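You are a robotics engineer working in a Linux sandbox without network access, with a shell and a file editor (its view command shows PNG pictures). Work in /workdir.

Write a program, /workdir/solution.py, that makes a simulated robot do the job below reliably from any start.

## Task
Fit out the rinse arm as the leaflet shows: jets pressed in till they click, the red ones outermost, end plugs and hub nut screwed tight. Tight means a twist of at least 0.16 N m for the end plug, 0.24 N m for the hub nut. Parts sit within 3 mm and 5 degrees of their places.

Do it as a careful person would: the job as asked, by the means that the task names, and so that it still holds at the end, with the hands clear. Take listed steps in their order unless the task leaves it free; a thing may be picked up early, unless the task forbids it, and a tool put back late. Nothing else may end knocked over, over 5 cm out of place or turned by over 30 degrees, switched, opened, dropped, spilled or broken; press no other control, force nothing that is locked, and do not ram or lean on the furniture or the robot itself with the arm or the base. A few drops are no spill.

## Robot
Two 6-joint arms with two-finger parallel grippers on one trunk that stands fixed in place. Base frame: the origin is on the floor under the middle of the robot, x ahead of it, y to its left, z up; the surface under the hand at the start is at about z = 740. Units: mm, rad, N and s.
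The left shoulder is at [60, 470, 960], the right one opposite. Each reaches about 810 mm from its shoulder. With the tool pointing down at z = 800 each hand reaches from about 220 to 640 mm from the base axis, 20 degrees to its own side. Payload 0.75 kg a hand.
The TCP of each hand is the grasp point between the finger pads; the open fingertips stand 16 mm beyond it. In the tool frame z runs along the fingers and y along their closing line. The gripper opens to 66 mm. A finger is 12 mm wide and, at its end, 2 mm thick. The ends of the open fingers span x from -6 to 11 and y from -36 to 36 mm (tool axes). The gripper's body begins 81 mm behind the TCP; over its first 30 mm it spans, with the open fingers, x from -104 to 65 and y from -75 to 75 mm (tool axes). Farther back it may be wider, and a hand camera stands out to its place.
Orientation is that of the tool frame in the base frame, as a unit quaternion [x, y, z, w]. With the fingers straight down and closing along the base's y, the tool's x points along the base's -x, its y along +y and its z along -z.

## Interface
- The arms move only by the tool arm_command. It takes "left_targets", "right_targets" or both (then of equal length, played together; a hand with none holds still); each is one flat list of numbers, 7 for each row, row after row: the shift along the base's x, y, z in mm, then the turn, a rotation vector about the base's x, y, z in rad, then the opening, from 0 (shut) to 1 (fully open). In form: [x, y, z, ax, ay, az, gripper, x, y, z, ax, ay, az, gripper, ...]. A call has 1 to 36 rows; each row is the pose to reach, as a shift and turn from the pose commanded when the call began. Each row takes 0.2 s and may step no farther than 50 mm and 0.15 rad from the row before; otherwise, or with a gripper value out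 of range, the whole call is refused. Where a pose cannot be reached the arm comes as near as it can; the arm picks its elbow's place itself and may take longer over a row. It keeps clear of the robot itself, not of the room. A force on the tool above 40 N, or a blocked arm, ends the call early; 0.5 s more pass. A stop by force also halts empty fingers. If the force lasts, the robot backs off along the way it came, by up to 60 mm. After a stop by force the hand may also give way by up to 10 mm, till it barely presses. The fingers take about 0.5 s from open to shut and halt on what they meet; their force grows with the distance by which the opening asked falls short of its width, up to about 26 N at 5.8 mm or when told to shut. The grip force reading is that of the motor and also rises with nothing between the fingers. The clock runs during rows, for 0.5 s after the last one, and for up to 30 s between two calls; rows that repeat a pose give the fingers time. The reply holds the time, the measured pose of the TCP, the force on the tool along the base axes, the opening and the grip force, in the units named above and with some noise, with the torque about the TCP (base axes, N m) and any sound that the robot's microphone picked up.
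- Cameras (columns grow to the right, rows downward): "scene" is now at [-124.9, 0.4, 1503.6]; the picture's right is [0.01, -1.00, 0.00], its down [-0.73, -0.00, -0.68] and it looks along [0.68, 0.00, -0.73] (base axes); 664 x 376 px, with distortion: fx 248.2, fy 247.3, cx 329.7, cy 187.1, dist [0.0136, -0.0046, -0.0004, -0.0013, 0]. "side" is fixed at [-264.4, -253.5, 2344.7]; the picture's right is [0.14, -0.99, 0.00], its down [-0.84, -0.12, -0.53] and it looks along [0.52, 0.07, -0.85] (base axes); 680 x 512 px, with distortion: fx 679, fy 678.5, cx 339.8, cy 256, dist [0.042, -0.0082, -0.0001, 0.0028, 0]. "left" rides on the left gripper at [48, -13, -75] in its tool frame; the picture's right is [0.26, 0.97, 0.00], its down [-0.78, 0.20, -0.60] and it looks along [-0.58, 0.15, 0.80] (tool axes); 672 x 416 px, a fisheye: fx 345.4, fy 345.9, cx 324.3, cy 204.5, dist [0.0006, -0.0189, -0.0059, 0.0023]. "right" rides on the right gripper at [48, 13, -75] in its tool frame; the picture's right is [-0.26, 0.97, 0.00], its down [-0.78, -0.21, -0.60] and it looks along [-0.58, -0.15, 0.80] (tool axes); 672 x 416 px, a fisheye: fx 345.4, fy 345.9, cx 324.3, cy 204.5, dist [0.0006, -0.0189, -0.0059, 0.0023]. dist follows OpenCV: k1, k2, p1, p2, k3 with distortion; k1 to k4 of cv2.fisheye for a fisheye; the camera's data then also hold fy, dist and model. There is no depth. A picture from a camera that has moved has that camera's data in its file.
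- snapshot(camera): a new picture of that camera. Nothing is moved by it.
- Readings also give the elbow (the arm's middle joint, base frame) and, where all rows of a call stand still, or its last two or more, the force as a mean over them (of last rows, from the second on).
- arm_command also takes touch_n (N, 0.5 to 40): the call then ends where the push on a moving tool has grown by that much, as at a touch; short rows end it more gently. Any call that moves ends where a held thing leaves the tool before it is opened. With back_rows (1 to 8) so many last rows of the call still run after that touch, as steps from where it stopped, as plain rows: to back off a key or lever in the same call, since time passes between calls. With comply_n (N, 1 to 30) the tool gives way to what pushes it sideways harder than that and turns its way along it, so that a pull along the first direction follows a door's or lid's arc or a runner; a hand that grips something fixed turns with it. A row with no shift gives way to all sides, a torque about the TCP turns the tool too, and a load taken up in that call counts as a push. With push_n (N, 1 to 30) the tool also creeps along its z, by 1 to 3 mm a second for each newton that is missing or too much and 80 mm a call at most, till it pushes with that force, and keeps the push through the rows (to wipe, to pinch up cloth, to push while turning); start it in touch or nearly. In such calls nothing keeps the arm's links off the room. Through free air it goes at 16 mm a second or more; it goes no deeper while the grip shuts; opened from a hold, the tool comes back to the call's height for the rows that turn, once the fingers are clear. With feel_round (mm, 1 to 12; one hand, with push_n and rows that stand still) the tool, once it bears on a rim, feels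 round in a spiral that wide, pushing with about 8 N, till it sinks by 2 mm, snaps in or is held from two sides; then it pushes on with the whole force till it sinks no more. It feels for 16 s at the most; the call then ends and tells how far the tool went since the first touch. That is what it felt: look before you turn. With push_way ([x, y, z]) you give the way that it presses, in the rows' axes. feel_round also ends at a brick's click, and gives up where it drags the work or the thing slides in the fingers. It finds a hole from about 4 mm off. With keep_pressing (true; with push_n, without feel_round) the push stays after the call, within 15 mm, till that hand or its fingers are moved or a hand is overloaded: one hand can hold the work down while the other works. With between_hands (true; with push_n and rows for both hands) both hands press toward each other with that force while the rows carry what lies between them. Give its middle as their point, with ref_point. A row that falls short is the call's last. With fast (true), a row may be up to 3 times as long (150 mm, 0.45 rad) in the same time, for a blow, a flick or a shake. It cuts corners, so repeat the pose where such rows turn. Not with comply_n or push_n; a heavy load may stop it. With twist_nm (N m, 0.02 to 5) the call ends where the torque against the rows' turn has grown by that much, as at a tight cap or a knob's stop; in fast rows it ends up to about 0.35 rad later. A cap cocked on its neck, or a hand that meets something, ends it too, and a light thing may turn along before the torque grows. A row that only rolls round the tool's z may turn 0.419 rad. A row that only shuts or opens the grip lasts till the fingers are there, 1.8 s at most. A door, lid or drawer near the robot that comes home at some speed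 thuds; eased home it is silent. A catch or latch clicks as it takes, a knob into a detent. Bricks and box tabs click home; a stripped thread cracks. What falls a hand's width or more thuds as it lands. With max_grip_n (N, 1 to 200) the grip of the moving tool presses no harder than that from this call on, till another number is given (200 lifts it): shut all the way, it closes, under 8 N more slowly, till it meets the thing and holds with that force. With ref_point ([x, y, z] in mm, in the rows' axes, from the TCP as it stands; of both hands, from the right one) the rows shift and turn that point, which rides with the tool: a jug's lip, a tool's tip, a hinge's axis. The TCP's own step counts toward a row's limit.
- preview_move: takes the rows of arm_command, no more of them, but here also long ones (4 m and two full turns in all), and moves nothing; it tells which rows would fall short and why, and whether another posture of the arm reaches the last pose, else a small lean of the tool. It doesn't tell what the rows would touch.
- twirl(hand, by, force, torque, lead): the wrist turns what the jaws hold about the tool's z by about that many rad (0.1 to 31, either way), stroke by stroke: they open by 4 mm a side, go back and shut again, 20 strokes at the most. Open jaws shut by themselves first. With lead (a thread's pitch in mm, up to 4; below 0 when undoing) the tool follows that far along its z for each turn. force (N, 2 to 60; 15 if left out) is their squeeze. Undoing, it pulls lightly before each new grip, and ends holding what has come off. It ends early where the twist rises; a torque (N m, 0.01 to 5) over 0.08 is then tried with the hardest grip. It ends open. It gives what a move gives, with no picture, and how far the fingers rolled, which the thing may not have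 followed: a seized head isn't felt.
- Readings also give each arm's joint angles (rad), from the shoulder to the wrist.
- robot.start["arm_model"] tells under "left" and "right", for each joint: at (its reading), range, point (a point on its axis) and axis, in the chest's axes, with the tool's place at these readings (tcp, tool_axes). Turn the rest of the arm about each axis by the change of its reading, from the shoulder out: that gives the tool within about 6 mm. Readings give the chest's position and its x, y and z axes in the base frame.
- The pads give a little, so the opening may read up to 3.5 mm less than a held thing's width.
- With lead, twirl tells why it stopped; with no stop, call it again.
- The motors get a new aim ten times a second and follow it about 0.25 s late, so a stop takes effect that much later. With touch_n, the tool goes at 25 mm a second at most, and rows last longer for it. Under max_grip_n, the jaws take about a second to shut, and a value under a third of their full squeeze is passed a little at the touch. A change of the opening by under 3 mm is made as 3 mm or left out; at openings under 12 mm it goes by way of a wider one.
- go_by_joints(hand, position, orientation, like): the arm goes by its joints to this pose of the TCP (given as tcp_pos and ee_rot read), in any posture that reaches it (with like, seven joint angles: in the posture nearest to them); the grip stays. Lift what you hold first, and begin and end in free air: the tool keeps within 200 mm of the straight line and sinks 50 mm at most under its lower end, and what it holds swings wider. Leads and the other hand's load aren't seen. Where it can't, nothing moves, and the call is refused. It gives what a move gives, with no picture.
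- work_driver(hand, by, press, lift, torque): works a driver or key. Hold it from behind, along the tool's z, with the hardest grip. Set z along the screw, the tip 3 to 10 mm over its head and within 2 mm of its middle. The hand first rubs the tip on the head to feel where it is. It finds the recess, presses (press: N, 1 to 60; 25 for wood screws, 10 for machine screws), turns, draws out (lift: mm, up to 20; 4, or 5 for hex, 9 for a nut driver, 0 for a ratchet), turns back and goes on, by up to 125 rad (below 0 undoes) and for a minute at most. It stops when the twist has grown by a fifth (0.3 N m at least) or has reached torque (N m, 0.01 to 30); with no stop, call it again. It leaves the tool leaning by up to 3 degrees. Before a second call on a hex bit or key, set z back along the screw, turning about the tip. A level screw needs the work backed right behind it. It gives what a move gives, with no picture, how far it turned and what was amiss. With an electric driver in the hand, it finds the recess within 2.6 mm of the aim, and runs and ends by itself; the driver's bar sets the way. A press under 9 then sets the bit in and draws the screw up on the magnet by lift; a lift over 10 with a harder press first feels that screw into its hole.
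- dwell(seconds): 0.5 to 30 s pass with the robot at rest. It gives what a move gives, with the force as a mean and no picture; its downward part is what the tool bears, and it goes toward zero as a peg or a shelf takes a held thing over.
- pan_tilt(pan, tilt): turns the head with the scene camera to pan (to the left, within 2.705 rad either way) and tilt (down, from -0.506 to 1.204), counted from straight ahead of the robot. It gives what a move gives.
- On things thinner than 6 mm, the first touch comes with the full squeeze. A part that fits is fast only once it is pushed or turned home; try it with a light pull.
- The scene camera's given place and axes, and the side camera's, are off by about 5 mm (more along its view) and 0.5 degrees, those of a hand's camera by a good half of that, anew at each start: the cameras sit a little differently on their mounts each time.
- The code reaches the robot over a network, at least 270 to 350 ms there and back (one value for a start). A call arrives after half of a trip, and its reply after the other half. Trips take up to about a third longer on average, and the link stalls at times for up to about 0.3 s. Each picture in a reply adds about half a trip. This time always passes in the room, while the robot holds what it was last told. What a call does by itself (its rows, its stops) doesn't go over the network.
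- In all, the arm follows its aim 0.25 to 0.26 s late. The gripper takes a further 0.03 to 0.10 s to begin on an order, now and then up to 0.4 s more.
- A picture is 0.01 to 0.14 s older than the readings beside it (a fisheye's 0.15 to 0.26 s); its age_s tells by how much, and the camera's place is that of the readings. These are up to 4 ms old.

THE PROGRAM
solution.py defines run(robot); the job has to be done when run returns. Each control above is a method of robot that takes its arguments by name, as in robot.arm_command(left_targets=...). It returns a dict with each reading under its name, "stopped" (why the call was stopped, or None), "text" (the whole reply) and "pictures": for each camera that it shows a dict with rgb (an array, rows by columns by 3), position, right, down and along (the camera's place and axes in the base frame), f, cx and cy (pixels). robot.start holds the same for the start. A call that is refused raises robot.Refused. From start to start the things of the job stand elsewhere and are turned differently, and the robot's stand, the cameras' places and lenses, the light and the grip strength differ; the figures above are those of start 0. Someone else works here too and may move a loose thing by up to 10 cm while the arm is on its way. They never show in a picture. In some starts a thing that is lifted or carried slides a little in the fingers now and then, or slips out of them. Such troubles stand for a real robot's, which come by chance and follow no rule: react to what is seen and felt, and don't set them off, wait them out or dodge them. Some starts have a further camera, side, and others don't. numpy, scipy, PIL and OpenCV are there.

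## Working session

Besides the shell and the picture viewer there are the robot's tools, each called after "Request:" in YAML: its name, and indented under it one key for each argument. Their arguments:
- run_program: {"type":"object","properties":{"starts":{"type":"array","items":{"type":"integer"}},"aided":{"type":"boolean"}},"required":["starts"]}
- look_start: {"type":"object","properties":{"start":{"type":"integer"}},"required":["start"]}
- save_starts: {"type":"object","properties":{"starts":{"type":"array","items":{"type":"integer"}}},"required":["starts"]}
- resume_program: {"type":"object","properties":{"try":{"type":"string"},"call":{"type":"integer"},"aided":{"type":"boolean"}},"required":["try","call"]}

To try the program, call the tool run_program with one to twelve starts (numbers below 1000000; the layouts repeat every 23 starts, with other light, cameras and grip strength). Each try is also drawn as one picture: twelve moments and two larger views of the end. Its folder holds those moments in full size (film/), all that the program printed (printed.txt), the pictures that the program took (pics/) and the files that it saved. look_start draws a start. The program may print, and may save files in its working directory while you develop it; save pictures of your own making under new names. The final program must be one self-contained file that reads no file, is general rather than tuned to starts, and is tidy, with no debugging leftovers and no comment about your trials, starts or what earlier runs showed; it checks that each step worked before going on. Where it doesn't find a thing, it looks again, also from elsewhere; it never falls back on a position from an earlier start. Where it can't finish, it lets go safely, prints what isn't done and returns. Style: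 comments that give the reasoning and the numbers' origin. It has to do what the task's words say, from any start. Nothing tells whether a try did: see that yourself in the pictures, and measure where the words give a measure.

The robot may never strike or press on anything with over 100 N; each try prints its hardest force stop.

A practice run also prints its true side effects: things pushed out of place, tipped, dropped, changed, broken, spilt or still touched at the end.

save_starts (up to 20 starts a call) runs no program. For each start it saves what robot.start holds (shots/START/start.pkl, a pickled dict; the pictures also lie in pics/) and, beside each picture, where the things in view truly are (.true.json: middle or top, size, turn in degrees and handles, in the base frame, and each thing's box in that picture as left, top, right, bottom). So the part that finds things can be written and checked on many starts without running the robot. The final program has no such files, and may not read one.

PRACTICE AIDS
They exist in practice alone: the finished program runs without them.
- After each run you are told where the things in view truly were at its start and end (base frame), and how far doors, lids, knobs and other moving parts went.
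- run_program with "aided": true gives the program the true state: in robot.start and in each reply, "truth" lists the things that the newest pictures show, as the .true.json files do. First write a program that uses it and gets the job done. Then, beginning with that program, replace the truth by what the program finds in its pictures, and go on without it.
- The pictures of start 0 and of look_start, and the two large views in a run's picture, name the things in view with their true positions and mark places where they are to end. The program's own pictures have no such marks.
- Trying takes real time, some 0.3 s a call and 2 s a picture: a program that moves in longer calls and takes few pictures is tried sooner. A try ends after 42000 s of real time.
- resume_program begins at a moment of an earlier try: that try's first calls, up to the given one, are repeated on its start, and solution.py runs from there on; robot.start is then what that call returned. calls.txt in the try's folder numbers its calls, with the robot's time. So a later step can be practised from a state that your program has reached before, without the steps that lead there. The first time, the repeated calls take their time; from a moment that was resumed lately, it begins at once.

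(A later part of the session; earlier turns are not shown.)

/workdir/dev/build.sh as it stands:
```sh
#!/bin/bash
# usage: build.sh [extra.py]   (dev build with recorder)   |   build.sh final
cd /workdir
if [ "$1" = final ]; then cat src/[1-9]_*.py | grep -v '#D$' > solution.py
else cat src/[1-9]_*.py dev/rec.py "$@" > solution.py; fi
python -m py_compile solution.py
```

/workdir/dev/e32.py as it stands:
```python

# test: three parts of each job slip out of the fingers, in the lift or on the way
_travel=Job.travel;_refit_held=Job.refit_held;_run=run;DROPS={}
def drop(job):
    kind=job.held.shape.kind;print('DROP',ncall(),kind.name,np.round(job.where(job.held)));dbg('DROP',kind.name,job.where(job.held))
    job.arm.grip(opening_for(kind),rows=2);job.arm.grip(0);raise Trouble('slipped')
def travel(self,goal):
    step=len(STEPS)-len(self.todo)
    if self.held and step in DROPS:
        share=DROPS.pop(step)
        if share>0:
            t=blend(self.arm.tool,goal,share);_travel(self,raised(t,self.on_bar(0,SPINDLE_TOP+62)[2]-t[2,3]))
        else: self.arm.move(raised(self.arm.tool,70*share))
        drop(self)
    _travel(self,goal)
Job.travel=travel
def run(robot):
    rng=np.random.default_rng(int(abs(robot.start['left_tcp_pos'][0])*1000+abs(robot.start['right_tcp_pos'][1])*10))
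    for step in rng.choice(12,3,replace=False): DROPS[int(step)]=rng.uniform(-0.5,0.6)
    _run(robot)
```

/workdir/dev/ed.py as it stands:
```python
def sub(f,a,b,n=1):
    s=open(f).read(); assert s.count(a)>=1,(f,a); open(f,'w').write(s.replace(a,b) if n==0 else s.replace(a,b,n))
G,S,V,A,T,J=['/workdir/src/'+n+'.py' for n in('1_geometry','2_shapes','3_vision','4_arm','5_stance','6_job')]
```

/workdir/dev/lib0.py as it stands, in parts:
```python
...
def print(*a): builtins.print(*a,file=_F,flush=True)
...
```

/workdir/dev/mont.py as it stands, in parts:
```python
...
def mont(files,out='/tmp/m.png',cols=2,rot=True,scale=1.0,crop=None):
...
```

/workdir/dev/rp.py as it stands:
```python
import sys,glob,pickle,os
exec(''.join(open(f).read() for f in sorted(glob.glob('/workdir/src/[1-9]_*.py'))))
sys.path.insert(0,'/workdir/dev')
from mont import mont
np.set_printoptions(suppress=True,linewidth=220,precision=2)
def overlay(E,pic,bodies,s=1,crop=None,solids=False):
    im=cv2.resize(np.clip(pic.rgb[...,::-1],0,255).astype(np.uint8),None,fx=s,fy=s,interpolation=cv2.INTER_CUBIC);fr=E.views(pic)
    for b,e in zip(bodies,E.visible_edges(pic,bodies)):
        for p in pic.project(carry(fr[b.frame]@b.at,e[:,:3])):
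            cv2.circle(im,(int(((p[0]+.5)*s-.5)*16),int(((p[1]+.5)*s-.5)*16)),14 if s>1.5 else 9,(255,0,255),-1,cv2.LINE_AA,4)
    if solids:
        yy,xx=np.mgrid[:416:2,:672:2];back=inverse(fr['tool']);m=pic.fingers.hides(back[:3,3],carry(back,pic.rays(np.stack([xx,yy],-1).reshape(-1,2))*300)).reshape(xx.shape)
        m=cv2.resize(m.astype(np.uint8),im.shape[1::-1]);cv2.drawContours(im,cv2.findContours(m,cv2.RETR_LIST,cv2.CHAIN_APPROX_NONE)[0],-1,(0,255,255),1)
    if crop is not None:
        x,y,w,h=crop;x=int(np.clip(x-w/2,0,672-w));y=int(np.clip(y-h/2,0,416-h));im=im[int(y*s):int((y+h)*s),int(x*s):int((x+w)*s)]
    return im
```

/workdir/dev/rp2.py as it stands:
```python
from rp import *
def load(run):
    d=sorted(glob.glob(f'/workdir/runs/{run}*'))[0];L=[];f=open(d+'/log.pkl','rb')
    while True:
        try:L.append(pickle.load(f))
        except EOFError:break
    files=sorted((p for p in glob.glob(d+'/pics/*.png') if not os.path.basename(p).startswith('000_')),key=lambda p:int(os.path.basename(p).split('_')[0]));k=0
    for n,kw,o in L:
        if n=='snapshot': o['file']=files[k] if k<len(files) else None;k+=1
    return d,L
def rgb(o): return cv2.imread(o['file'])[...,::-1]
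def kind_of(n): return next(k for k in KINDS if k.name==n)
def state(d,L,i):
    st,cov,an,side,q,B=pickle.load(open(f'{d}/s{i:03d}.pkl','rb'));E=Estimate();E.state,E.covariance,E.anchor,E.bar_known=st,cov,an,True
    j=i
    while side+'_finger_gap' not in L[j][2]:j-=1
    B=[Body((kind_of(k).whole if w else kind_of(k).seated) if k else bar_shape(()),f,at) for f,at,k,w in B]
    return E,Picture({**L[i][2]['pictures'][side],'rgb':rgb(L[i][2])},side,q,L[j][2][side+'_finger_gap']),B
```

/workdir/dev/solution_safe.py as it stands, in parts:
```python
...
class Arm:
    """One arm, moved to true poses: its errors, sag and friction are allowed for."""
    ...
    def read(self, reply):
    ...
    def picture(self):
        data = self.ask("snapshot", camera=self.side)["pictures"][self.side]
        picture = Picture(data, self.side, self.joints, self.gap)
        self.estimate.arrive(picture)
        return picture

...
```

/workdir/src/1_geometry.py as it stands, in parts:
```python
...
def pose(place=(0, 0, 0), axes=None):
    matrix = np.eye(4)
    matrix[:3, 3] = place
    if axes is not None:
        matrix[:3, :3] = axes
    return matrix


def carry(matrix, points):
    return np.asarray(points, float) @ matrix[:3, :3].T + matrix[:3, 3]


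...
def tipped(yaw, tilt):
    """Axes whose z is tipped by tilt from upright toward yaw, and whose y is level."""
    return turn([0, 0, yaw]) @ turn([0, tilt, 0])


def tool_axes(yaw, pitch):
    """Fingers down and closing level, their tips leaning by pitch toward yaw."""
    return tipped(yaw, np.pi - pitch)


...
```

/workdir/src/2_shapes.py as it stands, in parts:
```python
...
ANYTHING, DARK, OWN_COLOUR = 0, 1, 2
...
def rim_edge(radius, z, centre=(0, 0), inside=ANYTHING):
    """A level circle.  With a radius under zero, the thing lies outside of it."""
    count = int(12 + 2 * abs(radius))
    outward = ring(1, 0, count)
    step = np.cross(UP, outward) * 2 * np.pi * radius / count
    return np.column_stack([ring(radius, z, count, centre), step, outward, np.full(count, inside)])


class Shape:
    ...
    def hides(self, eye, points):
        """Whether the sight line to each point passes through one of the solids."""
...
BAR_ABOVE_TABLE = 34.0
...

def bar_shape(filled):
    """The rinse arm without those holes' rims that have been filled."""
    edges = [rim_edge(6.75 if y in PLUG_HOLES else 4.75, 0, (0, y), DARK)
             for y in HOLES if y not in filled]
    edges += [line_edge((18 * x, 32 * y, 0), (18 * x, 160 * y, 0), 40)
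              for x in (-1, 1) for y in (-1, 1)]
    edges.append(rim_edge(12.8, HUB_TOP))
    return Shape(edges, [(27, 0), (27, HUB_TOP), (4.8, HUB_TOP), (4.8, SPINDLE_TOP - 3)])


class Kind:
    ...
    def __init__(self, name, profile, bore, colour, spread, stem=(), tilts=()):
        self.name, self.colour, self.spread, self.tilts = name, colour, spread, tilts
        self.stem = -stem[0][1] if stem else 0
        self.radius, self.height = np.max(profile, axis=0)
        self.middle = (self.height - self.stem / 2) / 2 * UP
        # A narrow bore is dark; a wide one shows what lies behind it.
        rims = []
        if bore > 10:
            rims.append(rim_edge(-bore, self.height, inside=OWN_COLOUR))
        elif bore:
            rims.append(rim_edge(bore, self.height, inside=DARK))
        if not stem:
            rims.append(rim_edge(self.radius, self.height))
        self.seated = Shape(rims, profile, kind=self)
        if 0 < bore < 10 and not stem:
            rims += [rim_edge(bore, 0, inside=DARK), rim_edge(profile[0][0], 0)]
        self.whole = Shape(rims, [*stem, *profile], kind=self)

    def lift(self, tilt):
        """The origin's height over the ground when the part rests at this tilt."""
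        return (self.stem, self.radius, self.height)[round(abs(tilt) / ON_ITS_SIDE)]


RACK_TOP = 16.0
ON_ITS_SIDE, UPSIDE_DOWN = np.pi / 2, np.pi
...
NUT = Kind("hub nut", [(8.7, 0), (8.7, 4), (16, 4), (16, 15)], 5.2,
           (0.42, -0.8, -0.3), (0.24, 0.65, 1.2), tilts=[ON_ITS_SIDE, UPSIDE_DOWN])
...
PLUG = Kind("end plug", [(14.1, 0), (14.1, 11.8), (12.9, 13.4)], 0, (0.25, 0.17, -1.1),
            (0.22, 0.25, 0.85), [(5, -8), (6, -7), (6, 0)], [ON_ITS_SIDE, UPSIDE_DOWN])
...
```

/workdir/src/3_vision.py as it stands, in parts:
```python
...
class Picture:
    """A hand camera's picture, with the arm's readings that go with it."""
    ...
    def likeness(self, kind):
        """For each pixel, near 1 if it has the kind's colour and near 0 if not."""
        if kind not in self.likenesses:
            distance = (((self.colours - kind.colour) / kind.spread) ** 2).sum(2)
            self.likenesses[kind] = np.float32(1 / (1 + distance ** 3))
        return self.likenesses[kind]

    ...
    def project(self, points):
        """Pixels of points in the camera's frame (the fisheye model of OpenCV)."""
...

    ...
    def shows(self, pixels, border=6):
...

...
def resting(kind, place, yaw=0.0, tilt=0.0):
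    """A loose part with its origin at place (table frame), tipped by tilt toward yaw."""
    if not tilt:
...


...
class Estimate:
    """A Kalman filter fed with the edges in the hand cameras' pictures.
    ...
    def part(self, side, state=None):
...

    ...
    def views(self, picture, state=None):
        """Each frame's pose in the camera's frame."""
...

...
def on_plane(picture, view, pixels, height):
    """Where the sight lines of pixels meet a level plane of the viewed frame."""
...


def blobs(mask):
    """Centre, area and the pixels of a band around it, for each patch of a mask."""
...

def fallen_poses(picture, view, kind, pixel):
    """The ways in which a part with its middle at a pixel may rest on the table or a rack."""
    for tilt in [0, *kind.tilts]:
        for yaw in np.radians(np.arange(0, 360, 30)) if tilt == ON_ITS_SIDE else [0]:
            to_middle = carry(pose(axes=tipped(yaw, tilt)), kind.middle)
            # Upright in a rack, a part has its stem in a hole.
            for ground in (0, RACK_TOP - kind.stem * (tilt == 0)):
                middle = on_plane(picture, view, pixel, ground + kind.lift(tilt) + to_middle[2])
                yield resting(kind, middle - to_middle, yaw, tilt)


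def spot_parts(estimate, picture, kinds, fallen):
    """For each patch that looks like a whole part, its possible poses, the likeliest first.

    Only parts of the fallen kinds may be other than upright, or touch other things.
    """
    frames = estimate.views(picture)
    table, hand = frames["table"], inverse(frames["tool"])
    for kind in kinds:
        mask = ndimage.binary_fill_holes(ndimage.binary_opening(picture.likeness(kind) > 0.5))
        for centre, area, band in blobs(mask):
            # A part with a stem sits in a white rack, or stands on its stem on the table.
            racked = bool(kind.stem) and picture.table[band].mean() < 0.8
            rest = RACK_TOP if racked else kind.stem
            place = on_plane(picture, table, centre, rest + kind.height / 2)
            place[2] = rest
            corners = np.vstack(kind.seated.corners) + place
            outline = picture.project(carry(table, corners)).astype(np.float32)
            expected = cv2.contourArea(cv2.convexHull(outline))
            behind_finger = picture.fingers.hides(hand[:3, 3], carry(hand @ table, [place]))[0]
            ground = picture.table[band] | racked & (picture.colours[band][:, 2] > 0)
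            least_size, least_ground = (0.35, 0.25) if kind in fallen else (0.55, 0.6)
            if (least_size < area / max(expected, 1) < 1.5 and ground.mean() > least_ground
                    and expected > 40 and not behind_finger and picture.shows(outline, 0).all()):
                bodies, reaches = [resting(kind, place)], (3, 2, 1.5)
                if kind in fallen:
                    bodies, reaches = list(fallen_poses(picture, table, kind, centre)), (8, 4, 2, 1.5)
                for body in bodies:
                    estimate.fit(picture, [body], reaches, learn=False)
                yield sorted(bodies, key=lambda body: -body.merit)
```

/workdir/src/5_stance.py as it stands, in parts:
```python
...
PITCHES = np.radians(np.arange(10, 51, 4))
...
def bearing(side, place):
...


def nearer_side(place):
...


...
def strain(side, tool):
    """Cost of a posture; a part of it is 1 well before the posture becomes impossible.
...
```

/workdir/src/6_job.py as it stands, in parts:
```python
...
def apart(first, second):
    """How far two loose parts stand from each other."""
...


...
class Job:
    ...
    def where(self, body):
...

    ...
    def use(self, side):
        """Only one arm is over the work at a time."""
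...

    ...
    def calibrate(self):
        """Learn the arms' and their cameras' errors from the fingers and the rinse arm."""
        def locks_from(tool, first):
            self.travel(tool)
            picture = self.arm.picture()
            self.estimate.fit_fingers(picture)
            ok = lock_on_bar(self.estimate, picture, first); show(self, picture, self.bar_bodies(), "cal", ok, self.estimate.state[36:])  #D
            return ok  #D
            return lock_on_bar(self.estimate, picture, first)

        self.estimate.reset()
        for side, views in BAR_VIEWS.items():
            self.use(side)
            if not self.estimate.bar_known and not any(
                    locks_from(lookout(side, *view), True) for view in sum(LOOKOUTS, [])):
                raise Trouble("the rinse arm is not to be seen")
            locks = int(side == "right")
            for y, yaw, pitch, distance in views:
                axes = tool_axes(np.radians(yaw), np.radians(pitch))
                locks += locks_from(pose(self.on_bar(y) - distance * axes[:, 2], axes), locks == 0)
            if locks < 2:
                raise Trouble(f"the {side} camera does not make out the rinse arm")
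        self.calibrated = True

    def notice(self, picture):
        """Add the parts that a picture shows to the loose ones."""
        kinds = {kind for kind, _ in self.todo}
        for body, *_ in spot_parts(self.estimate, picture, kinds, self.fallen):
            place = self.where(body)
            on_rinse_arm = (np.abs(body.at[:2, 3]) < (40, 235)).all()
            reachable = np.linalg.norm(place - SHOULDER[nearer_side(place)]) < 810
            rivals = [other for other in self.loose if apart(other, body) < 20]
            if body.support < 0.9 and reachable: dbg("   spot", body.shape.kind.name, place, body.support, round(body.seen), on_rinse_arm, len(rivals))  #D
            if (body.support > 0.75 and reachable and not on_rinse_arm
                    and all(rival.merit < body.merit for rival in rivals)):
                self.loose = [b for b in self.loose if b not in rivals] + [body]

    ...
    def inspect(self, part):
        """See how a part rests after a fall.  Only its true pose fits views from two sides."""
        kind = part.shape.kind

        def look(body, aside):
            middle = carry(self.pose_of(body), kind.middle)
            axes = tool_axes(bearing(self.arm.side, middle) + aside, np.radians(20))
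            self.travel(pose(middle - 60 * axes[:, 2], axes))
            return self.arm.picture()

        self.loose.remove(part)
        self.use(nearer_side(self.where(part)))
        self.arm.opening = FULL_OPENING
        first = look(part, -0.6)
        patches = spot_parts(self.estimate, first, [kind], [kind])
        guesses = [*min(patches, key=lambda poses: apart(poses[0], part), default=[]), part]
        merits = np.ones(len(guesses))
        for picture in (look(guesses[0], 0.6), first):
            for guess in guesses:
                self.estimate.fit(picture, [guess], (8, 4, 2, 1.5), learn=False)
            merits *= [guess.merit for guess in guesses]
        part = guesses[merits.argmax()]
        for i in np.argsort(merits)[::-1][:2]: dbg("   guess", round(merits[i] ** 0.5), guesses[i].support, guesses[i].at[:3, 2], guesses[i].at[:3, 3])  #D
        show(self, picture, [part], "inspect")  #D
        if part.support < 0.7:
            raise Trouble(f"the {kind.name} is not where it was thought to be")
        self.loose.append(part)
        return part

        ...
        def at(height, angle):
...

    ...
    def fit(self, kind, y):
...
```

View /tmp/m.png

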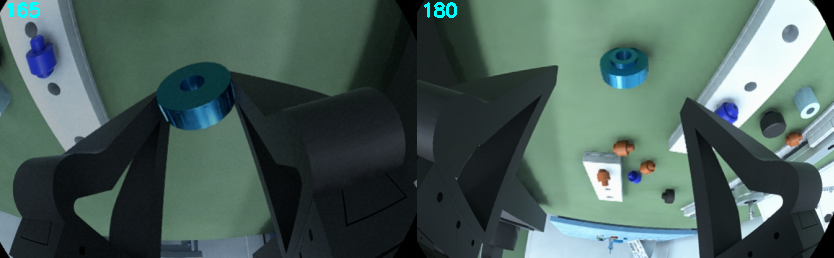

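```bash
cd /workdir/dev; rm /tmp/m.png; cat >> rp2.py <<'EOF'
def pic_at(L,i):
    side=next(iter(L[i][2]['pictures']));j=i
    while side+'_finger_gap' not in L[j][2]:j-=1
    a=Arm.__new__(Arm);a.side=side;a.read(L[j][2])
    return Picture({**L[i][2]['pictures'][side],'rgb':rgb(L[i][2])},side,a.joints,a.gap)
EOF
python - <<'EOF'
from rp2 import *
import re
out=[]
d,L=load('045_start6');E,p,B=state(d,L,632)
for i in [n for n in range(628,633) if L[n][0]=='snapshot']:
    q=pic_at(L,i);c=q.project(carry(E.views(q)['table']@B[0].at,[0,0,6.]));out.append(overlay(E,q,B,2,(*c,190,170)))
d,L=load('045_start9');t=open(d+'/log.txt').read();best=[]
for i in [int(x) for x in re.findall(r'(\d+) survey',t) if 655<int(x)<698]:
    q=pic_at(L,i);E=Estimate();E.state,E.covariance,E.anchor=pickle.load(open(f'{d}/s{i:03d}.pkl','rb'))[:3];v=E.views(q)['base'];c=q.project(carry(v,[150,-197,749]))
    if q.shows(c,0): print(i,q.side,c.round());out.append(overlay(E,q,[],2,(*c,190,170)))
mont([(255*(o/255)**.8).astype(np.uint8) for o in out[:4]],cols=4,rot=False)
EOF
```

```text
675 left [ 75. 186.]
680 right [401.  48.]
691 left [ 78. 296.]
697 left [35. 31.]
```

View /tmp/m.png

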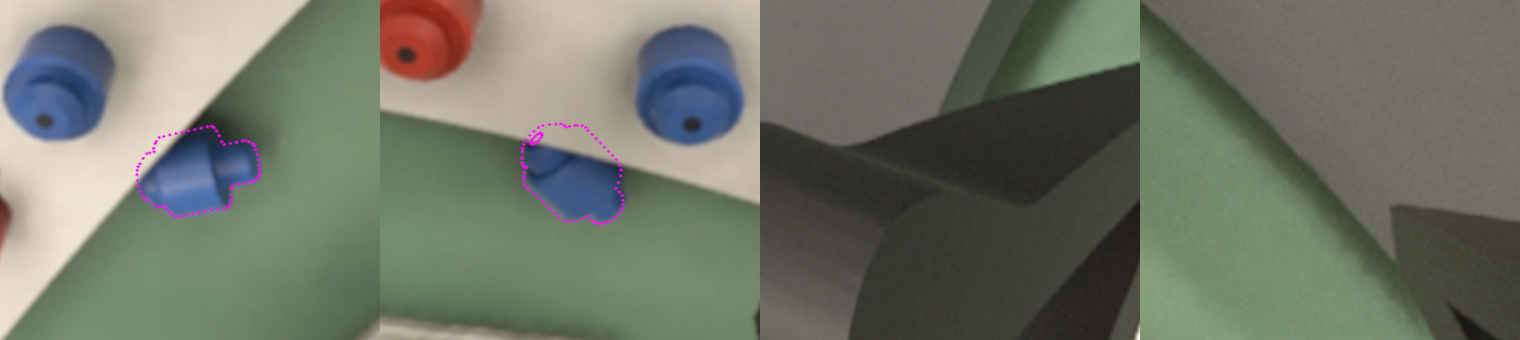

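```bash
cd /workdir/dev; cat > ed45.py <<'EOF'
from ed import *
sub(J,'''            axes = tool_axes(bearing(self.arm.side, middle) + aside, np.radians(20))
            self.travel(pose(middle - 60 * axes[:, 2], axes))
''','''            leans = [tool_axes(bearing(side, middle) + aside, pitch) for pitch in PITCHES[1:]]
            self.travel(min((pose(middle - 60 * axes[:, 2], axes) for axes in leans),
                            key=lambda tool: strain(side, tool)))
''')
sub(J,'''views from two sides."""
        kind = part.shape.kind
''','''views from two sides."""
        kind, side = part.shape.kind, nearer_side(self.where(part))
''')
sub(J,'''        self.use(nearer_side(self.where(part)))
''','''        self.use(side)
''')
sub(J,'''        if part.support < 0.7:
''','''        # Even behind a rack, a true pose is borne out along 0.55 of some 150 px in each view.
        if merits.max() < (0.55 ** 4 * 150) ** 2:
''')
EOF
python ed45.py; ./build.sh dev/e32.py
```

```text
(no output)
```

Request:
run_program:
  starts: [4,2,7,13,19,21]
  aided: true

```text
start 4: the program ran to its end; ended at 2281 s after 1120 calls; force stops 0; side effects: none; picture: runs/046_start4/film.png
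truly, at the start (base frame, mm): bearing bush middle [523.0, 175.0, 750.0], turned -105.0 degrees; hub seal middle [671.0, 170.0, 744.0], turned -94.0 degrees; hub cover middle [673.0, -482.0, 744.0], turned -55.0 degrees; red drive jet middle [439.0, 9.0, 760.0], turned -74.0 degrees; blue fan jet middle [426.0, 52.0, 760.0], turned -74.0 degrees; blue fan jet middle [452.0, -34.0, 760.0], turned -74.0 degrees; blue fan jet middle [501.0, -343.0, 760.0], turned -93.0 degrees; blue fan jet middle [503.0, -298.0, 760.0], turned -93.0 degrees; red drive jet middle [498.0, -388.0, 760.0], turned -93.0 degrees; end plug middle [411.0, 105.0, 759.0], turned -74.0 degrees; end plug middle [496.0, -443.0, 759.0], turned -93.0 degrees; hub nut middle [580.0, -428.0, 747.0], turned -63.0 degrees; left jet rack middle [430.0, 38.0, 748.0], turned -74.0 degrees; rinse arm middle [585.0, -150.0, 785.0], turned -90.0 degrees; right jet rack middle [499.0, -373.0, 748.0], turned -93.0 degrees
truly, at the end (base frame, mm): bearing bush middle [585.0, -151.0, 785.0], turned -166.0 degrees; hub seal middle [585.0, -151.0, 789.0], turned -148.0 degrees; hub cover middle [585.0, -150.0, 799.0], turned -24.0 degrees; red drive jet middle [585.0, -15.0, 779.0], turned -139.0 degrees; blue fan jet middle [585.0, -55.0, 779.0], turned -145.0 degrees; blue fan jet middle [585.0, -95.0, 779.0], turned -173.0 degrees; blue fan jet middle [585.0, -205.0, 779.0], turned -110.0 degrees; blue fan jet middle [585.0, -245.0, 779.0], turned -55.0 degrees; red drive jet middle [585.0, -285.0, 779.0], turned -46.0 degrees; end plug middle [463.0, 93.0, 752.0], turned 135.0 degrees; end plug middle [584.0, -337.0, 777.0], turned -176.0 degrees; hub nut middle [585.0, -150.0, 810.0], turned -40.0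 degrees; right jet rack middle [498.0, -374.0, 748.0], turned -93.0 degrees
DROP 123 hub seal [666. 174. 765.]
TROUBLE 125 hub seal slipped
DROP 790 end plug [ 496. -443.  796.]
TROUBLE 792 end plug slipped
TROUBLE 1060 end plug the end plug is not where it was thought to be
DROP 1061 end plug [405. 103. 868.]
TROUBLE 1063 end plug slipped
TROUBLE 1076 end plug the end plug is not where it was thought to be
TROUBLE 1090 end plug the end plug is not where it was thought to be
TROUBLE 1102 end plug the end plug is not where it was thought to be
TROUBLE 1116 end plug the end plug is not where it was thought to be
Stopped because the end plug is not where it was thought to be.
Not fitted: end plug

start 2: the program ran to its end; ended at 1501 s after 718 calls; force stops 0; side effects: none; picture: runs/046_start2/film.png
truly, at the start (base frame, mm): bearing bush middle [533.0, 206.0, 750.0], turned -106.0 degrees; hub seal middle [626.0, 136.0, 744.0], turned -61.0 degrees; hub cover middle [664.0, -420.0, 744.0], turned -59.0 degrees; red drive jet middle [440.0, 16.0, 760.0], turned -79.0 degrees; blue fan jet middle [431.0, 60.0, 760.0], turned -79.0 degrees; blue fan jet middle [449.0, -28.0, 760.0], turned -79.0 degrees; blue fan jet middle [416.0, -301.0, 760.0], turned -95.0 degrees; blue fan jet middle [420.0, -257.0, 760.0], turned -95.0 degrees; red drive jet middle [411.0, -346.0, 760.0], turned -95.0 degrees; end plug middle [420.0, 114.0, 759.0], turned -79.0 degrees; end plug middle [406.0, -401.0, 759.0], turned -95.0 degrees; hub nut middle [494.0, -395.0, 747.0], turned -56.0 degrees; left jet rack middle [434.0, 45.0, 748.0], turned -79.0 degrees; right jet rack middle [413.0, -331.0, 748.0], turned -95.0 degrees
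truly, at the end (base frame, mm): bearing bush middle [585.0, -150.0, 785.0], turned -150.0 degrees; hub seal middle [584.0, -150.0, 788.0], turned -163.0 degrees; hub cover middle [585.0, -150.0, 799.0], turned -23.0 degrees; red drive jet middle [440.0, 16.0, 760.0], turned -79.0 degrees; blue fan jet middle [431.0, 60.0, 760.0], turned -79.0 degrees; blue fan jet middle [449.0, -28.0, 760.0], turned -79.0 degrees; blue fan jet middle [585.0, -205.0, 779.0], turned -128.0 degrees; blue fan jet middle [542.0, -240.0, 749.0], turned 176.0 degrees; red drive jet middle [412.0, -346.0, 760.0], turned -95.0 degrees; end plug middle [420.0, 114.0, 759.0], turned -79.0 degrees; end plug middle [406.0, -401.0, 759.0], turned -95.0 degrees; hub nut middle [585.0, -150.0, 810.0], turned 22.0 degrees; right jet rack middle [413.0, -331.0, 748.0], turned -95.0 degrees
DROP 577 blue jet [ 429. -254.  781.]
TROUBLE 579 blue jet slipped
TROUBLE 606 blue jet the fallen blue jet is out of reach
TROUBLE 633 blue jet the fallen blue jet is out of reach
TROUBLE 660 blue jet the fallen blue jet is out of reach
TROUBLE 687 blue jet the fallen blue jet is out of reach
TROUBLE 714 blue jet the fallen blue jet is out of reach
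Stopped because the fallen blue jet is out of reach.
Not fitted: blue jet, blue jet, blue jet, red jet, red jet, end plug, end plug

start 7: the program ran to its end; ended at 2864 s after 1474 calls; force stops 0; side effects: none; picture: runs/046_start7/film.png
truly, at the start (base frame, mm): bearing bush middle [525.0, 166.0, 750.0], turned -56.0 degrees; hub seal middle [707.0, 156.0, 744.0], turned -103.0 degrees; hub cover middle [688.0, -478.0, 744.0], turned -120.0 degrees; red drive jet middle [436.0, -53.0, 760.0], turned -99.0 degrees; blue fan jet middle [443.0, -8.0, 760.0], turned -99.0 degrees; blue fan jet middle [429.0, -97.0, 760.0], turned -99.0 degrees; blue fan jet middle [462.0, -271.0, 760.0], turned -103.0 degrees; blue fan jet middle [472.0, -227.0, 760.0], turned -103.0 degrees; red drive jet middle [452.0, -315.0, 760.0], turned -103.0 degrees; end plug middle [451.0, 46.0, 759.0], turned -99.0 degrees; end plug middle [440.0, -369.0, 759.0], turned -103.0 degrees; hub nut middle [450.0, -459.0, 747.0], turned -70.0 degrees; right jet rack middle [455.0, -301.0, 748.0], turned -103.0 degrees; rinse arm middle [585.0, -150.0, 785.0], turned -90.0 degrees; left jet rack middle [441.0, -23.0, 748.0], turned -99.0 degrees
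truly, at the end (base frame, mm): hub seal middle [583.0, -150.0, 789.0], turned 134.0 degrees; hub cover middle [585.0, -149.0, 799.0], turned -97.0 degrees; red drive jet middle [584.0, -14.0, 779.0], turned 146.0 degrees; blue fan jet middle [584.0, -54.0, 779.0], turned -170.0 degrees; blue fan jet middle [584.0, -94.0, 779.0], turned -121.0 degrees; blue fan jet middle [584.0, -204.0, 779.0], turned -130.0 degrees; blue fan jet middle [584.0, -244.0, 779.0], turned -82.0 degrees; red drive jet middle [584.0, -284.0, 779.0], turned -65.0 degrees; end plug middle [584.0, 38.0, 777.0], turned 50.0 degrees; end plug middle [584.0, -336.0, 777.0], turned 142.0 degrees; hub nut middle [584.0, -149.0, 810.0], turned 39.0 degrees; right jet rack middle [455.0, -299.0, 748.0], turned -103.0 degrees
DROP 243 hub nut [ 451. -454.  849.]
TROUBLE 245 hub nut slipped
DROP 767 red jet [450. -48. 854.]
TROUBLE 769 red jet slipped
TROUBLE 796 red jet the red jet is not where it was thought to be
TROUBLE 823 red jet the red jet is not where it was thought to be
DROP 900 end plug [ 443. -364.  784.]
TROUBLE 902 end plug slipped
TROUBLE 1202 end plug the end plug is not where it was thought to be
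The rinse arm is fitted out.

start 13: the program ran to its end; ended at 2969 s after 1499 calls; force stops 0; side effects: none; picture: runs/046_start13/film.png
truly, at the start (base frame, mm): bearing bush middle [443.0, 110.0, 750.0], turned -116.0 degrees; hub seal middle [524.0, 125.0, 744.0], turned -130.0 degrees; hub cover middle [680.0, -432.0, 744.0], turned -63.0 degrees; red drive jet middle [365.0, -111.0, 760.0], turned -63.0 degrees; blue fan jet middle [344.0, -71.0, 760.0], turned -63.0 degrees; blue fan jet middle [386.0, -151.0, 760.0], turned -63.0 degrees; blue fan jet middle [435.0, -330.0, 760.0], turned -73.0 degrees; blue fan jet middle [422.0, -287.0, 760.0], turned -73.0 degrees; red drive jet middle [448.0, -373.0, 760.0], turned -73.0 degrees; end plug middle [319.0, -22.0, 759.0], turned -63.0 degrees; end plug middle [464.0, -426.0, 759.0], turned -73.0 degrees; hub nut middle [558.0, -459.0, 747.0], turned -121.0 degrees; right jet rack middle [444.0, -359.0, 748.0], turned -73.0 degrees; left jet rack middle [351.0, -84.0, 748.0], turned -63.0 degrees; rinse arm middle [585.0, -150.0, 785.0], turned -90.0 degrees
truly, at the end (base frame, mm): hub seal middle [584.0, -150.0, 788.0], turned -166.0 degrees; hub cover middle [585.0, -150.0, 799.0], turned -36.0 degrees; red drive jet middle [585.0, -15.0, 779.0], turned -139.0 degrees; blue fan jet middle [585.0, -55.0, 779.0], turned 86.0 degrees; blue fan jet middle [585.0, -95.0, 779.0], turned -171.0 degrees; blue fan jet middle [585.0, -245.0, 779.0], turned -27.0 degrees; blue fan jet middle [585.0, -205.0, 779.0], turned -20.0 degrees; red drive jet middle [585.0, -285.0, 779.0], turned -24.0 degrees; end plug middle [586.0, 37.0, 777.0], turned -127.0 degrees; end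 plug middle [584.0, -337.0, 777.0], turned 9.0 degrees; hub nut middle [585.0, -150.0, 810.0], turned -20.0 degrees; right jet rack middle [443.0, -357.0, 748.0], turned -73.0 degrees; left jet rack middle [352.0, -84.0, 748.0], turned -62.0 degrees
DROP 512 blue jet [ 459. -303.  854.]
TROUBLE 514 blue jet slipped
TROUBLE 727 blue jet the blue jet is not where it was thought to be
DROP 767 blue jet [336. -72. 803.]
TROUBLE 769 blue jet slipped
DROP 1196 end plug [312. -19. 780.]
TROUBLE 1198 end plug slipped
The rinse arm is fitted out.

start 19: the program ran to its end; ended at 1278 s after 656 calls; force stops 1, the hardest at 40 N; side effects: none; picture: runs/046_start19/film.png
truly, at the start (base frame, mm): bearing bush middle [562.0, 122.0, 750.0], turned -63.0 degrees; hub seal middle [682.0, 177.0, 744.0], turned -80.0 degrees; hub cover middle [634.0, -455.0, 744.0], turned -78.0 degrees; red drive jet middle [458.0, 33.0, 760.0], turned -73.0 degrees; blue fan jet middle [444.0, 76.0, 760.0], turned -73.0 degrees; blue fan jet middle [471.0, -10.0, 760.0], turned -73.0 degrees; blue fan jet middle [467.0, -209.0, 760.0], turned -114.0 degrees; blue fan jet middle [485.0, -168.0, 760.0], turned -114.0 degrees; red drive jet middle [449.0, -250.0, 760.0], turned -114.0 degrees; end plug middle [428.0, 128.0, 759.0], turned -73.0 degrees; end plug middle [426.0, -300.0, 759.0], turned -114.0 degrees; hub nut middle [481.0, -382.0, 747.0], turned -81.0 degrees; right jet rack middle [455.0, -236.0, 748.0], turned -114.0 degrees; left jet rack middle [449.0, 62.0, 748.0], turned -73.0 degrees; rinse arm middle [585.0, -150.0, 785.0], turned -90.0 degrees
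truly, at the end (base frame, mm): bearing bush middle [584.0, -150.0, 785.0], turned -113.0 degrees; hub seal middle [584.0, -150.0, 789.0], turned -119.0 degrees; hub cover middle [585.0, -150.0, 799.0], turned -44.0 degrees; red drive jet middle [458.0, 33.0, 760.0], turned -73.0 degrees; blue fan jet middle [444.0, 76.0, 760.0], turned -73.0 degrees; blue fan jet middle [471.0, -10.0, 760.0], turned -73.0 degrees; blue fan jet middle [491.0, -211.0, 768.0], turned -117.0 degrees; blue fan jet middle [486.0, -169.0, 760.0], turned -115.0 degrees; red drive jet middle [449.0, -251.0, 760.0], turned -114.0 degrees; end plug middle [428.0, 128.0, 759.0], turned -73.0 degrees; end plug middle [426.0, -301.0, 759.0], turned -114.0 degrees; hub nut middle [585.0, -150.0, 810.0], turned -75.0 degrees; right jet rack middle [456.0, -237.0, 748.0], turned -114.0 degrees
TROUBLE 119 hub seal the hub seal is not where it was thought to be
DROP 149 hub seal [607. 196. 781.]
TROUBLE 151 hub seal slipped
DROP 575 blue jet [ 490. -205.  852.]
TROUBLE 577 blue jet slipped
TROUBLE 592 blue jet the blue jet is not where it was thought to be
TROUBLE 607 blue jet the blue jet is not where it was thought to be
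TROUBLE 622 blue jet the blue jet is not where it was thought to be
TROUBLE 637 blue jet the blue jet is not where it was thought to be
TROUBLE 652 blue jet the blue jet is not where it was thought to be
Stopped because the blue jet is not where it was thought to be.
Not fitted: blue jet, blue jet, blue jet, blue jet, red jet, red jet, end plug, end plug

start 21: the program ran to its end; ended at 1295 s after 567 calls; force stops 0; side effects: none; picture: runs/046_start21/film.png
truly, at the start (base frame, mm): bearing bush middle [560.0, 200.0, 750.0], turned -100.0 degrees; hub seal middle [703.0, 186.0, 744.0], turned -59.0 degrees; hub cover middle [775.0, -384.0, 744.0], turned -66.0 degrees; red drive jet middle [473.0, -15.0, 760.0], turned -100.0 degrees; blue fan jet middle [481.0, 29.0, 760.0], turned -100.0 degrees; blue fan jet middle [464.0, -60.0, 760.0], turned -100.0 degrees; blue fan jet middle [384.0, -255.0, 760.0], turned -97.0 degrees; blue fan jet middle [389.0, -211.0, 760.0], turned -97.0 degrees; red drive jet middle [379.0, -300.0, 760.0], turned -97.0 degrees; end plug middle [491.0, 83.0, 759.0], turned -100.0 degrees; end plug middle [372.0, -355.0, 759.0], turned -97.0 degrees; hub nut middle [600.0, -432.0, 747.0], turned -77.0 degrees; left jet rack middle [478.0, 14.0, 748.0], turned -100.0 degrees; right jet rack middle [380.0, -285.0, 748.0], turned -97.0 degrees; rinse arm middle [585.0, -150.0, 785.0], turned -90.0 degrees
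truly, at the end (base frame, mm): bearing bush middle [584.0, -150.0, 785.0], turned -164.0 degrees; hub seal middle [583.0, -150.0, 788.0], turned -154.0 degrees; hub cover middle [584.0, -150.0, 799.0], turned -72.0 degrees; red drive jet middle [473.0, -15.0, 760.0], turned -100.0 degrees; blue fan jet middle [481.0, 29.0, 760.0], turned -100.0 degrees; blue fan jet middle [464.0, -60.0, 760.0], turned -100.0 degrees; blue fan jet middle [384.0, -255.0, 760.0], turned -97.0 degrees; blue fan jet middle [389.0, -211.0, 760.0], turned -97.0 degrees; red drive jet middle [379.0, -300.0, 760.0], turned -97.0 degrees; end plug middle [491.0, 83.0, 759.0], turned -100.0 degrees; end plug middle [372.0, -355.0, 759.0], turned -97.0 degrees; hub nut middle [590.0, -324.0, 781.0], turned -61.0 degrees; right jet rack middle [380.0, -285.0, 748.0], turned -97.0 degrees
TROUBLE 64 bearing bush the bearing bush is not where it was thought to be
DROP 158 hub seal [708. 185. 782.]
TROUBLE 160 hub seal slipped
DROP 337 hub nut [ 597. -325.  851.]
TROUBLE 339 hub nut slipped
TROUBLE 383 hub nut no hub nut is to be seen
TROUBLE 428 hub nut no hub nut is to be seen
TROUBLE 473 hub nut no hub nut is to be seen
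TROUBLE 518 hub nut no hub nut is to be seen
TROUBLE 563 hub nut no hub nut is to be seen
Stopped because no hub nut is to be seen.
Not fitted: hub nut, blue jet, blue jet, blue jet, blue jet, red jet, red jet, end plug, end plug
```

```bash
cd /workdir; for x in 4:1060 7:1202 13:727; do r=${x%:*}; c=${x#*:}; echo "-- $r"; grep -v 'spot\|survey\|guess' runs/046_start$r/log.txt | grep -B7 -m1 "CHECKPOINT $c" | cut -c1-150; done; echo; grep 'stopped' runs/046_start19/log.txt | cut -c1-130; grep -B4 -m1 'stopped' runs/046_start19/log.txt | cut -c1-130 | head -4
```

```text
-- 4
1047 table [-175.8  253.5   29. ] lean[0. 0.] T[ 1. -1. -6.] 0 sup 0.78/146 moved [ 0.04 -0.51 -0.19]
1049 table [-175.7  253.    29.4] lean[0. 0.] T[ 1. -1. -7.] 0 sup 0.70/286 moved [ 0.09 -0.46  0.43]
   approach [ 0.3  -0.09 -0.09]
1055 table [-175.5  252.6   29.6] lean[0. 0.] T[ 1. -0. -7.] 0 sup 0.58/348 moved [ 0.25 -0.41  0.14]
   gap 26.3
1060 held [ 1.3  0.4 11.5] lean[3.7 1.6] T[ 2. -0. -7.] 2 sup 0.44/266 moved [ 0.13  0.42 -0.86]
!!! TROUBLE the end plug is not where it was thought to be
CHECKPOINT 1060
-- 7
1191 table [-134.8  195.7   28. ] lean[0. 0.] T[-2. -5. -5.] 0 sup 0.74/142 moved [-1.26  0.41 -1.06]
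1193 table [-134.5  195.4   28. ] lean[0. 0.] T[-2. -5. -5.] 0 sup 0.81/277 moved [ 0.34 -0.33 -0.02]
   approach [ 0.22 -0.46 -1.18]
1197 table [-134.6  195.1   28.1] lean[0. 0.] T[-2. -5. -6.] 0 sup 0.58/339 moved [-0.07 -0.27  0.17]
   gap 26.4
1202 held [ 0.9  0.  10.2] lean[-0.6  1.4] T[-1. -5. -6.] 2 sup 0.47/264 moved [ 0.63  0.04 -1.59]
!!! TROUBLE the end plug is not where it was thought to be
CHECKPOINT 1202
-- 13
   >> 719 heard: snap
   press 12 [-0.02  0.94 -1.07] [13.4 11.3 16.3] 16.7
723 bar [ 0.4 54.6 -0.2] lean[0.2 0.1] T[ 8. -0.  3.] 0 sup 0.98/216 0.77/625 moved [ 0.35 -0.43 -0.2 ]
CHECKPOINT 723
=== STEP blue jet 95 1408.8
727 inspect [ 37.2 -69.1  24.8] lean[-7.1 56.9] T[-28.   9.  16.] 0 sup 0.64/84
!!! TROUBLE the blue jet is not where it was thought to be
CHECKPOINT 727

   >> 107 stopped in row 5 (right hand): the force on the tool passed its limit at 40 N (the readings are from after the stop); th
   press 16 [1.3  0.56 3.13] [ 1.   0.3 19.6] 15.5
   press 20 [0.81 0.48 1.2 ] [ 5.7  2.8 22.7] 15.5
   press 24 [-0.04 -0.04  0.2 ] [ 9.2  5.9 25.6] 15.5
   press 28 [-0.15 -0.17 -0.24] [ 7.2  3.9 29.2] 15.3
```

```bash
cd /workdir/dev; cat > ed46.py <<'EOF'
from ed import *
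s=open(V).read();i=s.index('def fallen_poses')
s=s[:i]+'''def fallen_poses(picture, view, kind, pixel):
    """The ways in which a part with its middle at a pixel may rest on the table or a rack."""
    for tilt in [0, *kind.tilts]:
        # On a rack, a stem is taken to be in a hole: stem up, the part would look the same.
        grounds = [0, RACK_TOP - kind.stem * (tilt == 0)]
        if kind.stem and tilt == UPSIDE_DOWN:
            grounds = [0]
        yaws = np.radians(np.arange(0, 360, 30)) if tilt == ON_ITS_SIDE else [0]
        for ground, yaw in product(grounds, yaws):
            to_middle = tipped(yaw, tilt) @ kind.middle
            middle = on_plane(picture, view, pixel, ground + kind.lift(tilt) + to_middle[2])
            yield resting(kind, middle - to_middle, yaw, tilt)


def spot_parts(estimate, picture, kinds, fallen):
    """For each patch that looks like a whole part, its possible poses, the likeliest first.

    Only parts of the fallen kinds may be other than upright, or touch other things.
    """
    frames = estimate.views(picture)
    table, hand = frames["table"], inverse(frames["tool"])
    for kind in kinds:
        mask = ndimage.binary_fill_holes(ndimage.binary_opening(picture.likeness(kind) > 0.5))
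        for centre, area, band in blobs(mask):
            # A part with a stem sits in a white rack, or stands on its stem on the table.
            racked = bool(kind.stem) and picture.table[band].mean() < 0.8
            rest = RACK_TOP if racked else kind.stem
            place = on_plane(picture, table, centre, rest + kind.height / 2)
            place[2] = rest
            corners = np.vstack(kind.seated.corners) + place
            outline = picture.project(carry(table, corners)).astype(np.float32)
            expected = cv2.contourArea(cv2.convexHull(outline))
            behind_finger = picture.fingers.hides(hand[:3, 3], carry(hand @ table, [place]))[0]
            if expected < 40 or behind_finger or not picture.shows(outline, 0).all():
                continue
            size = area / expected
            ground = (picture.table[band] | racked & (picture.colours[band][:, 2] > 0)).mean()
            if kind in fallen and not over_bar(on_plane(picture, table, centre, BAR_ABOVE_TABLE)):
                likely, reaches = 0.35 < size < 1.5 and ground > 0.25, (8, 4, 2, 1.5)
                bodies = list(fallen_poses(picture, table, kind, centre))
            else:
                likely, reaches = 0.55 < size < 1.5 and ground > 0.6, (3, 2, 1.5)
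                bodies = [resting(kind, place)]
            if likely:
                for body in bodies:
                    estimate.fit(picture, [body], reaches, learn=False)
                yield sorted(bodies, key=lambda body: -body.merit)


'''
open(V,'w').write(s)
sub(S,'''def bar_shape(filled):''','''def over_bar(point):
    """Whether a point of that frame lies over or under the rinse arm and its cradle."""
    return abs(point[0]) < 40 and abs(point[1]) < 235


def bar_shape(filled):''')
sub(J,'''            on_rinse_arm = (np.abs(body.at[:2, 3]) < (40, 235)).all()
''','')
sub(J,'round(body.seen), on_rinse_arm, len','round(body.seen), len')
sub(J,'not on_rinse_arm','not over_bar(body.at[:3, 3])')
EOF
python ed46.py; ./build.sh dev/e32.py; cat > t41.py <<'EOF'
# redo the inspections of runs offline; print only those whose result differs from the truth's tilt or is weak
from rp2 import *
import re
n=0
for run in sys.argv[1:]:
    d,L=load(run);t=open(d+'/log.txt').read()
    for i,rest in re.findall(r'(\d+) inspect (.*)',t):
        i=int(i);E,p2,B=state(d,L,i);k=B[0].shape.kind
        if k is not PLUG and k is not NUT: continue
        p1=pic_at(L,max(n for n in range(i) if L[n][0]=='snapshot'))
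        g=min(spot_parts(E,p1,[k],[k]),key=lambda q:apart(q[0],B[0]),default=[]);m=np.ones(len(g))
        if not g: print(run,i,'none');continue
        for p in(p2,p1):
            for b in g:E.fit(p,[b],(8,4,2,1.5),learn=False)
            m*=[b.merit for b in g]
        b=g[m.argmax()];print(run,i,k.name,'tilt',np.degrees(np.arccos(b.at[2,2].clip(-1,1))).round(),'z',b.at[2,3].round(),round(m.max()**.5),'| true tilt',rest.split(']')[-1][:4])
EOF
python t41.py 046_start4 046_start7 046_start13 045_start16 2>&1 | cut -c1-110
```

```text
046_start4 803 end plug tilt 90.0 z 31.0 23 | true tilt  92 
046_start4 838 end plug tilt 0.0 z 9.0 193 | true tilt  0 s
046_start4 1043 end plug tilt 0.0 z 16.0 212 | true tilt  0 s
046_start4 1073 end plug tilt 0.0 z 8.0 1 | true tilt  42 
046_start4 1085 end plug tilt 90.0 z 14.0 23 | true tilt  42 
046_start4 1099 end plug tilt 0.0 z 8.0 26 | true tilt  42 
046_start4 1111 end plug tilt 0.0 z 8.0 20 | true tilt  42 
046_start7 272 hub nut tilt 180.0 z 16.0 0 | true tilt  0 s
046_start7 913 end plug tilt 180.0 z 15.0 87 | true tilt  180
046_start7 947 end plug tilt 90.0 z 14.0 10 | true tilt  90 
046_start7 980 end plug tilt 0.0 z 9.0 184 | true tilt  0 s
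046_start7 1187 end plug tilt 0.0 z 16.0 2 | true tilt  0 s
046_start7 1227 end plug tilt 90.0 z 15.0 21 | true tilt  90 
046_start7 1261 end plug tilt 0.0 z 9.0 189 | true tilt  0 s
046_start13 1210 end plug tilt 0.0 z 17.0 180 | true tilt  180
046_start13 1244 end plug tilt 90.0 z 15.0 14 | true tilt  90 
046_start13 1277 end plug tilt 0.0 z 9.0 209 | true tilt  0 s
045_start16 889 end plug tilt 0.0 z 17.0 53 | true tilt  0 s
045_start16 921 end plug tilt 90.0 z 15.0 6 | true tilt  90 
045_start16 954 end plug tilt 0.0 z 9.0 221 | true tilt  0 s
045_start16 1175 end plug tilt 0.0 z 17.0 221 | true tilt  0 s
```

```bash
cd /workdir/dev; sed -i 's/E,p2,B=state(d,L,i);k=/E,_,B=state(d,L,i);p2=pic_at(L,i);k=/' t41.py; python t41.py 046_start4 046_start7 046_start13 045_start16 2>&1 | cut -c1-110; grep -A3 '^1210 inspect' ../runs/046_start13/log.txt | cut -c1-140
```

```text
046_start4 803 end plug tilt 90.0 z 31.0 157 | true tilt  92 
046_start4 838 end plug tilt 0.0 z 9.0 199 | true tilt  0 s
046_start4 1043 end plug tilt 0.0 z 17.0 208 | true tilt  0 s
046_start4 1073 end plug tilt 0.0 z 8.0 33 | true tilt  42 
046_start4 1085 end plug tilt 0.0 z 8.0 22 | true tilt  42 
046_start4 1099 end plug tilt 0.0 z 8.0 24 | true tilt  42 
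046_start4 1111 end plug tilt 0.0 z 8.0 30 | true tilt  42 
046_start7 272 hub nut tilt 0.0 z 2.0 421 | true tilt  0 s
046_start7 913 end plug tilt 180.0 z 15.0 181 | true tilt  180
046_start7 947 end plug tilt 90.0 z 15.0 172 | true tilt  90 
046_start7 980 end plug tilt 0.0 z 9.0 165 | true tilt  0 s
046_start7 1187 end plug tilt 0.0 z 17.0 193 | true tilt  0 s
046_start7 1227 end plug tilt 90.0 z 15.0 193 | true tilt  90 
046_start7 1261 end plug tilt 0.0 z 9.0 189 | true tilt  0 s
046_start13 1210 end plug tilt 0.0 z 17.0 168 | true tilt  180
046_start13 1244 end plug tilt 90.0 z 15.0 157 | true tilt  90 
046_start13 1277 end plug tilt 0.0 z 9.0 208 | true tilt  0 s
045_start16 889 end plug tilt 0.0 z 17.0 220 | true tilt  0 s
045_start16 921 end plug tilt 90.0 z 15.0 170 | true tilt  90 
045_start16 954 end plug tilt 0.0 z 9.0 226 | true tilt  0 s
045_start16 1175 end plug tilt 0.0 z 17.0 228 | true tilt  0 s
1210 inspect [-244.2   92.6   30.3] lean[ 0. -0.] T[ 8. -1.  2.] 180 sup 0.98/217
turn over left 0.04 [ 240.   50. -180.] [450.   -60.   737.79] [101.35 -90.  ]
1214 table [-242.1   92.    30.3] lean[ 0. -0.] T[ 6. -1.  2.] 180 sup 1.00/199 moved [ 2.15 -0.59 -0.05]
1216 table [-241.9   92.5   30. ] lean[ 0. -0.] T[ 6. -1.  2.] 180 sup 0.98/276 moved [ 0.16  0.42 -0.31]
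```

```bash
cd /workdir/dev; cat > ed47.py <<'EOF'
from ed import *
sub(V,'''        # On a rack, a stem is taken to be in a hole: stem up, the part would look the same.
        grounds = [0, RACK_TOP - kind.stem * (tilt == 0)]
        if kind.stem and tilt == UPSIDE_DOWN:
            grounds = [0]
''','''        # Upright on a rack, a part has its stem in a hole.
        grounds = (0, RACK_TOP - kind.stem * (tilt == 0))
''')
sub(S,'''        if 0 < bore < 10 and not stem:
            rims += [rim_edge(bore, 0, inside=DARK), rim_edge(profile[0][0], 0)]
''','''        # The rims on its underside tell a part that is upside down from an upright one.
        if UPSIDE_DOWN in tilts and stem:
            rims += [rim_edge(radius, z) for radius, z in (stem[0], stem[-1])]
        elif tilts and not stem:
            rims += [rim_edge(bore, 0, inside=DARK), rim_edge(profile[0][0], 0)]
''')
EOF
python ed47.py; ./build.sh dev/e32.py; python - <<'EOF'
s=open('t41.py').read()
s=s.replace("round(m.max()**.5),","round(m.max()**.5),'rival',round(max(x for x,q in zip(m,g) if np.abs(q.at[:3,2]-b.at[:3,2]).max()>.5)**.5),")
open('t41.py','w').write(s)
EOF
python t41.py 046_start4 046_start7 046_start13 045_start16 2>&1 | cut -c1-110
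```

```text
046_start4 803 end plug tilt 90.0 z 31.0 188 rival 21 | true tilt  92 
046_start4 838 end plug tilt 0.0 z 9.0 199 rival 15 | true tilt  0 s
046_start4 1043 end plug tilt 0.0 z 17.0 208 rival 61 | true tilt  0 s
046_start4 1073 end plug tilt 0.0 z 8.0 33 rival 11 | true tilt  42 
046_start4 1085 end plug tilt 0.0 z 8.0 22 rival 11 | true tilt  42 
046_start4 1099 end plug tilt 0.0 z 8.0 24 rival 15 | true tilt  42 
046_start4 1111 end plug tilt 0.0 z 8.0 30 rival 12 | true tilt  42 
046_start7 272 hub nut tilt 0.0 z 2.0 421 rival 14 | true tilt  0 s
046_start7 913 end plug tilt 180.0 z 15.0 118 rival 14 | true tilt  180
046_start7 947 end plug tilt 90.0 z 15.0 188 rival 5 | true tilt  90 
046_start7 980 end plug tilt 0.0 z 9.0 165 rival 11 | true tilt  0 s
046_start7 1187 end plug tilt 0.0 z 17.0 193 rival 61 | true tilt  0 s
046_start7 1227 end plug tilt 90.0 z 15.0 199 rival 38 | true tilt  90 
046_start7 1261 end plug tilt 0.0 z 9.0 189 rival 12 | true tilt  0 s
046_start13 1210 end plug tilt 0.0 z 17.0 168 rival 162 | true tilt  180
046_start13 1244 end plug tilt 90.0 z 16.0 213 rival 4 | true tilt  90 
046_start13 1277 end plug tilt 0.0 z 9.0 208 rival 12 | true tilt  0 s
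045_start16 889 end plug tilt 0.0 z 17.0 220 rival 71 | true tilt  0 s
045_start16 921 end plug tilt 90.0 z 15.0 195 rival 45 | true tilt  90 
045_start16 954 end plug tilt 0.0 z 9.0 226 rival 15 | true tilt  0 s
045_start16 1175 end plug tilt 0.0 z 17.0 228 rival 64 | true tilt  0 s
```

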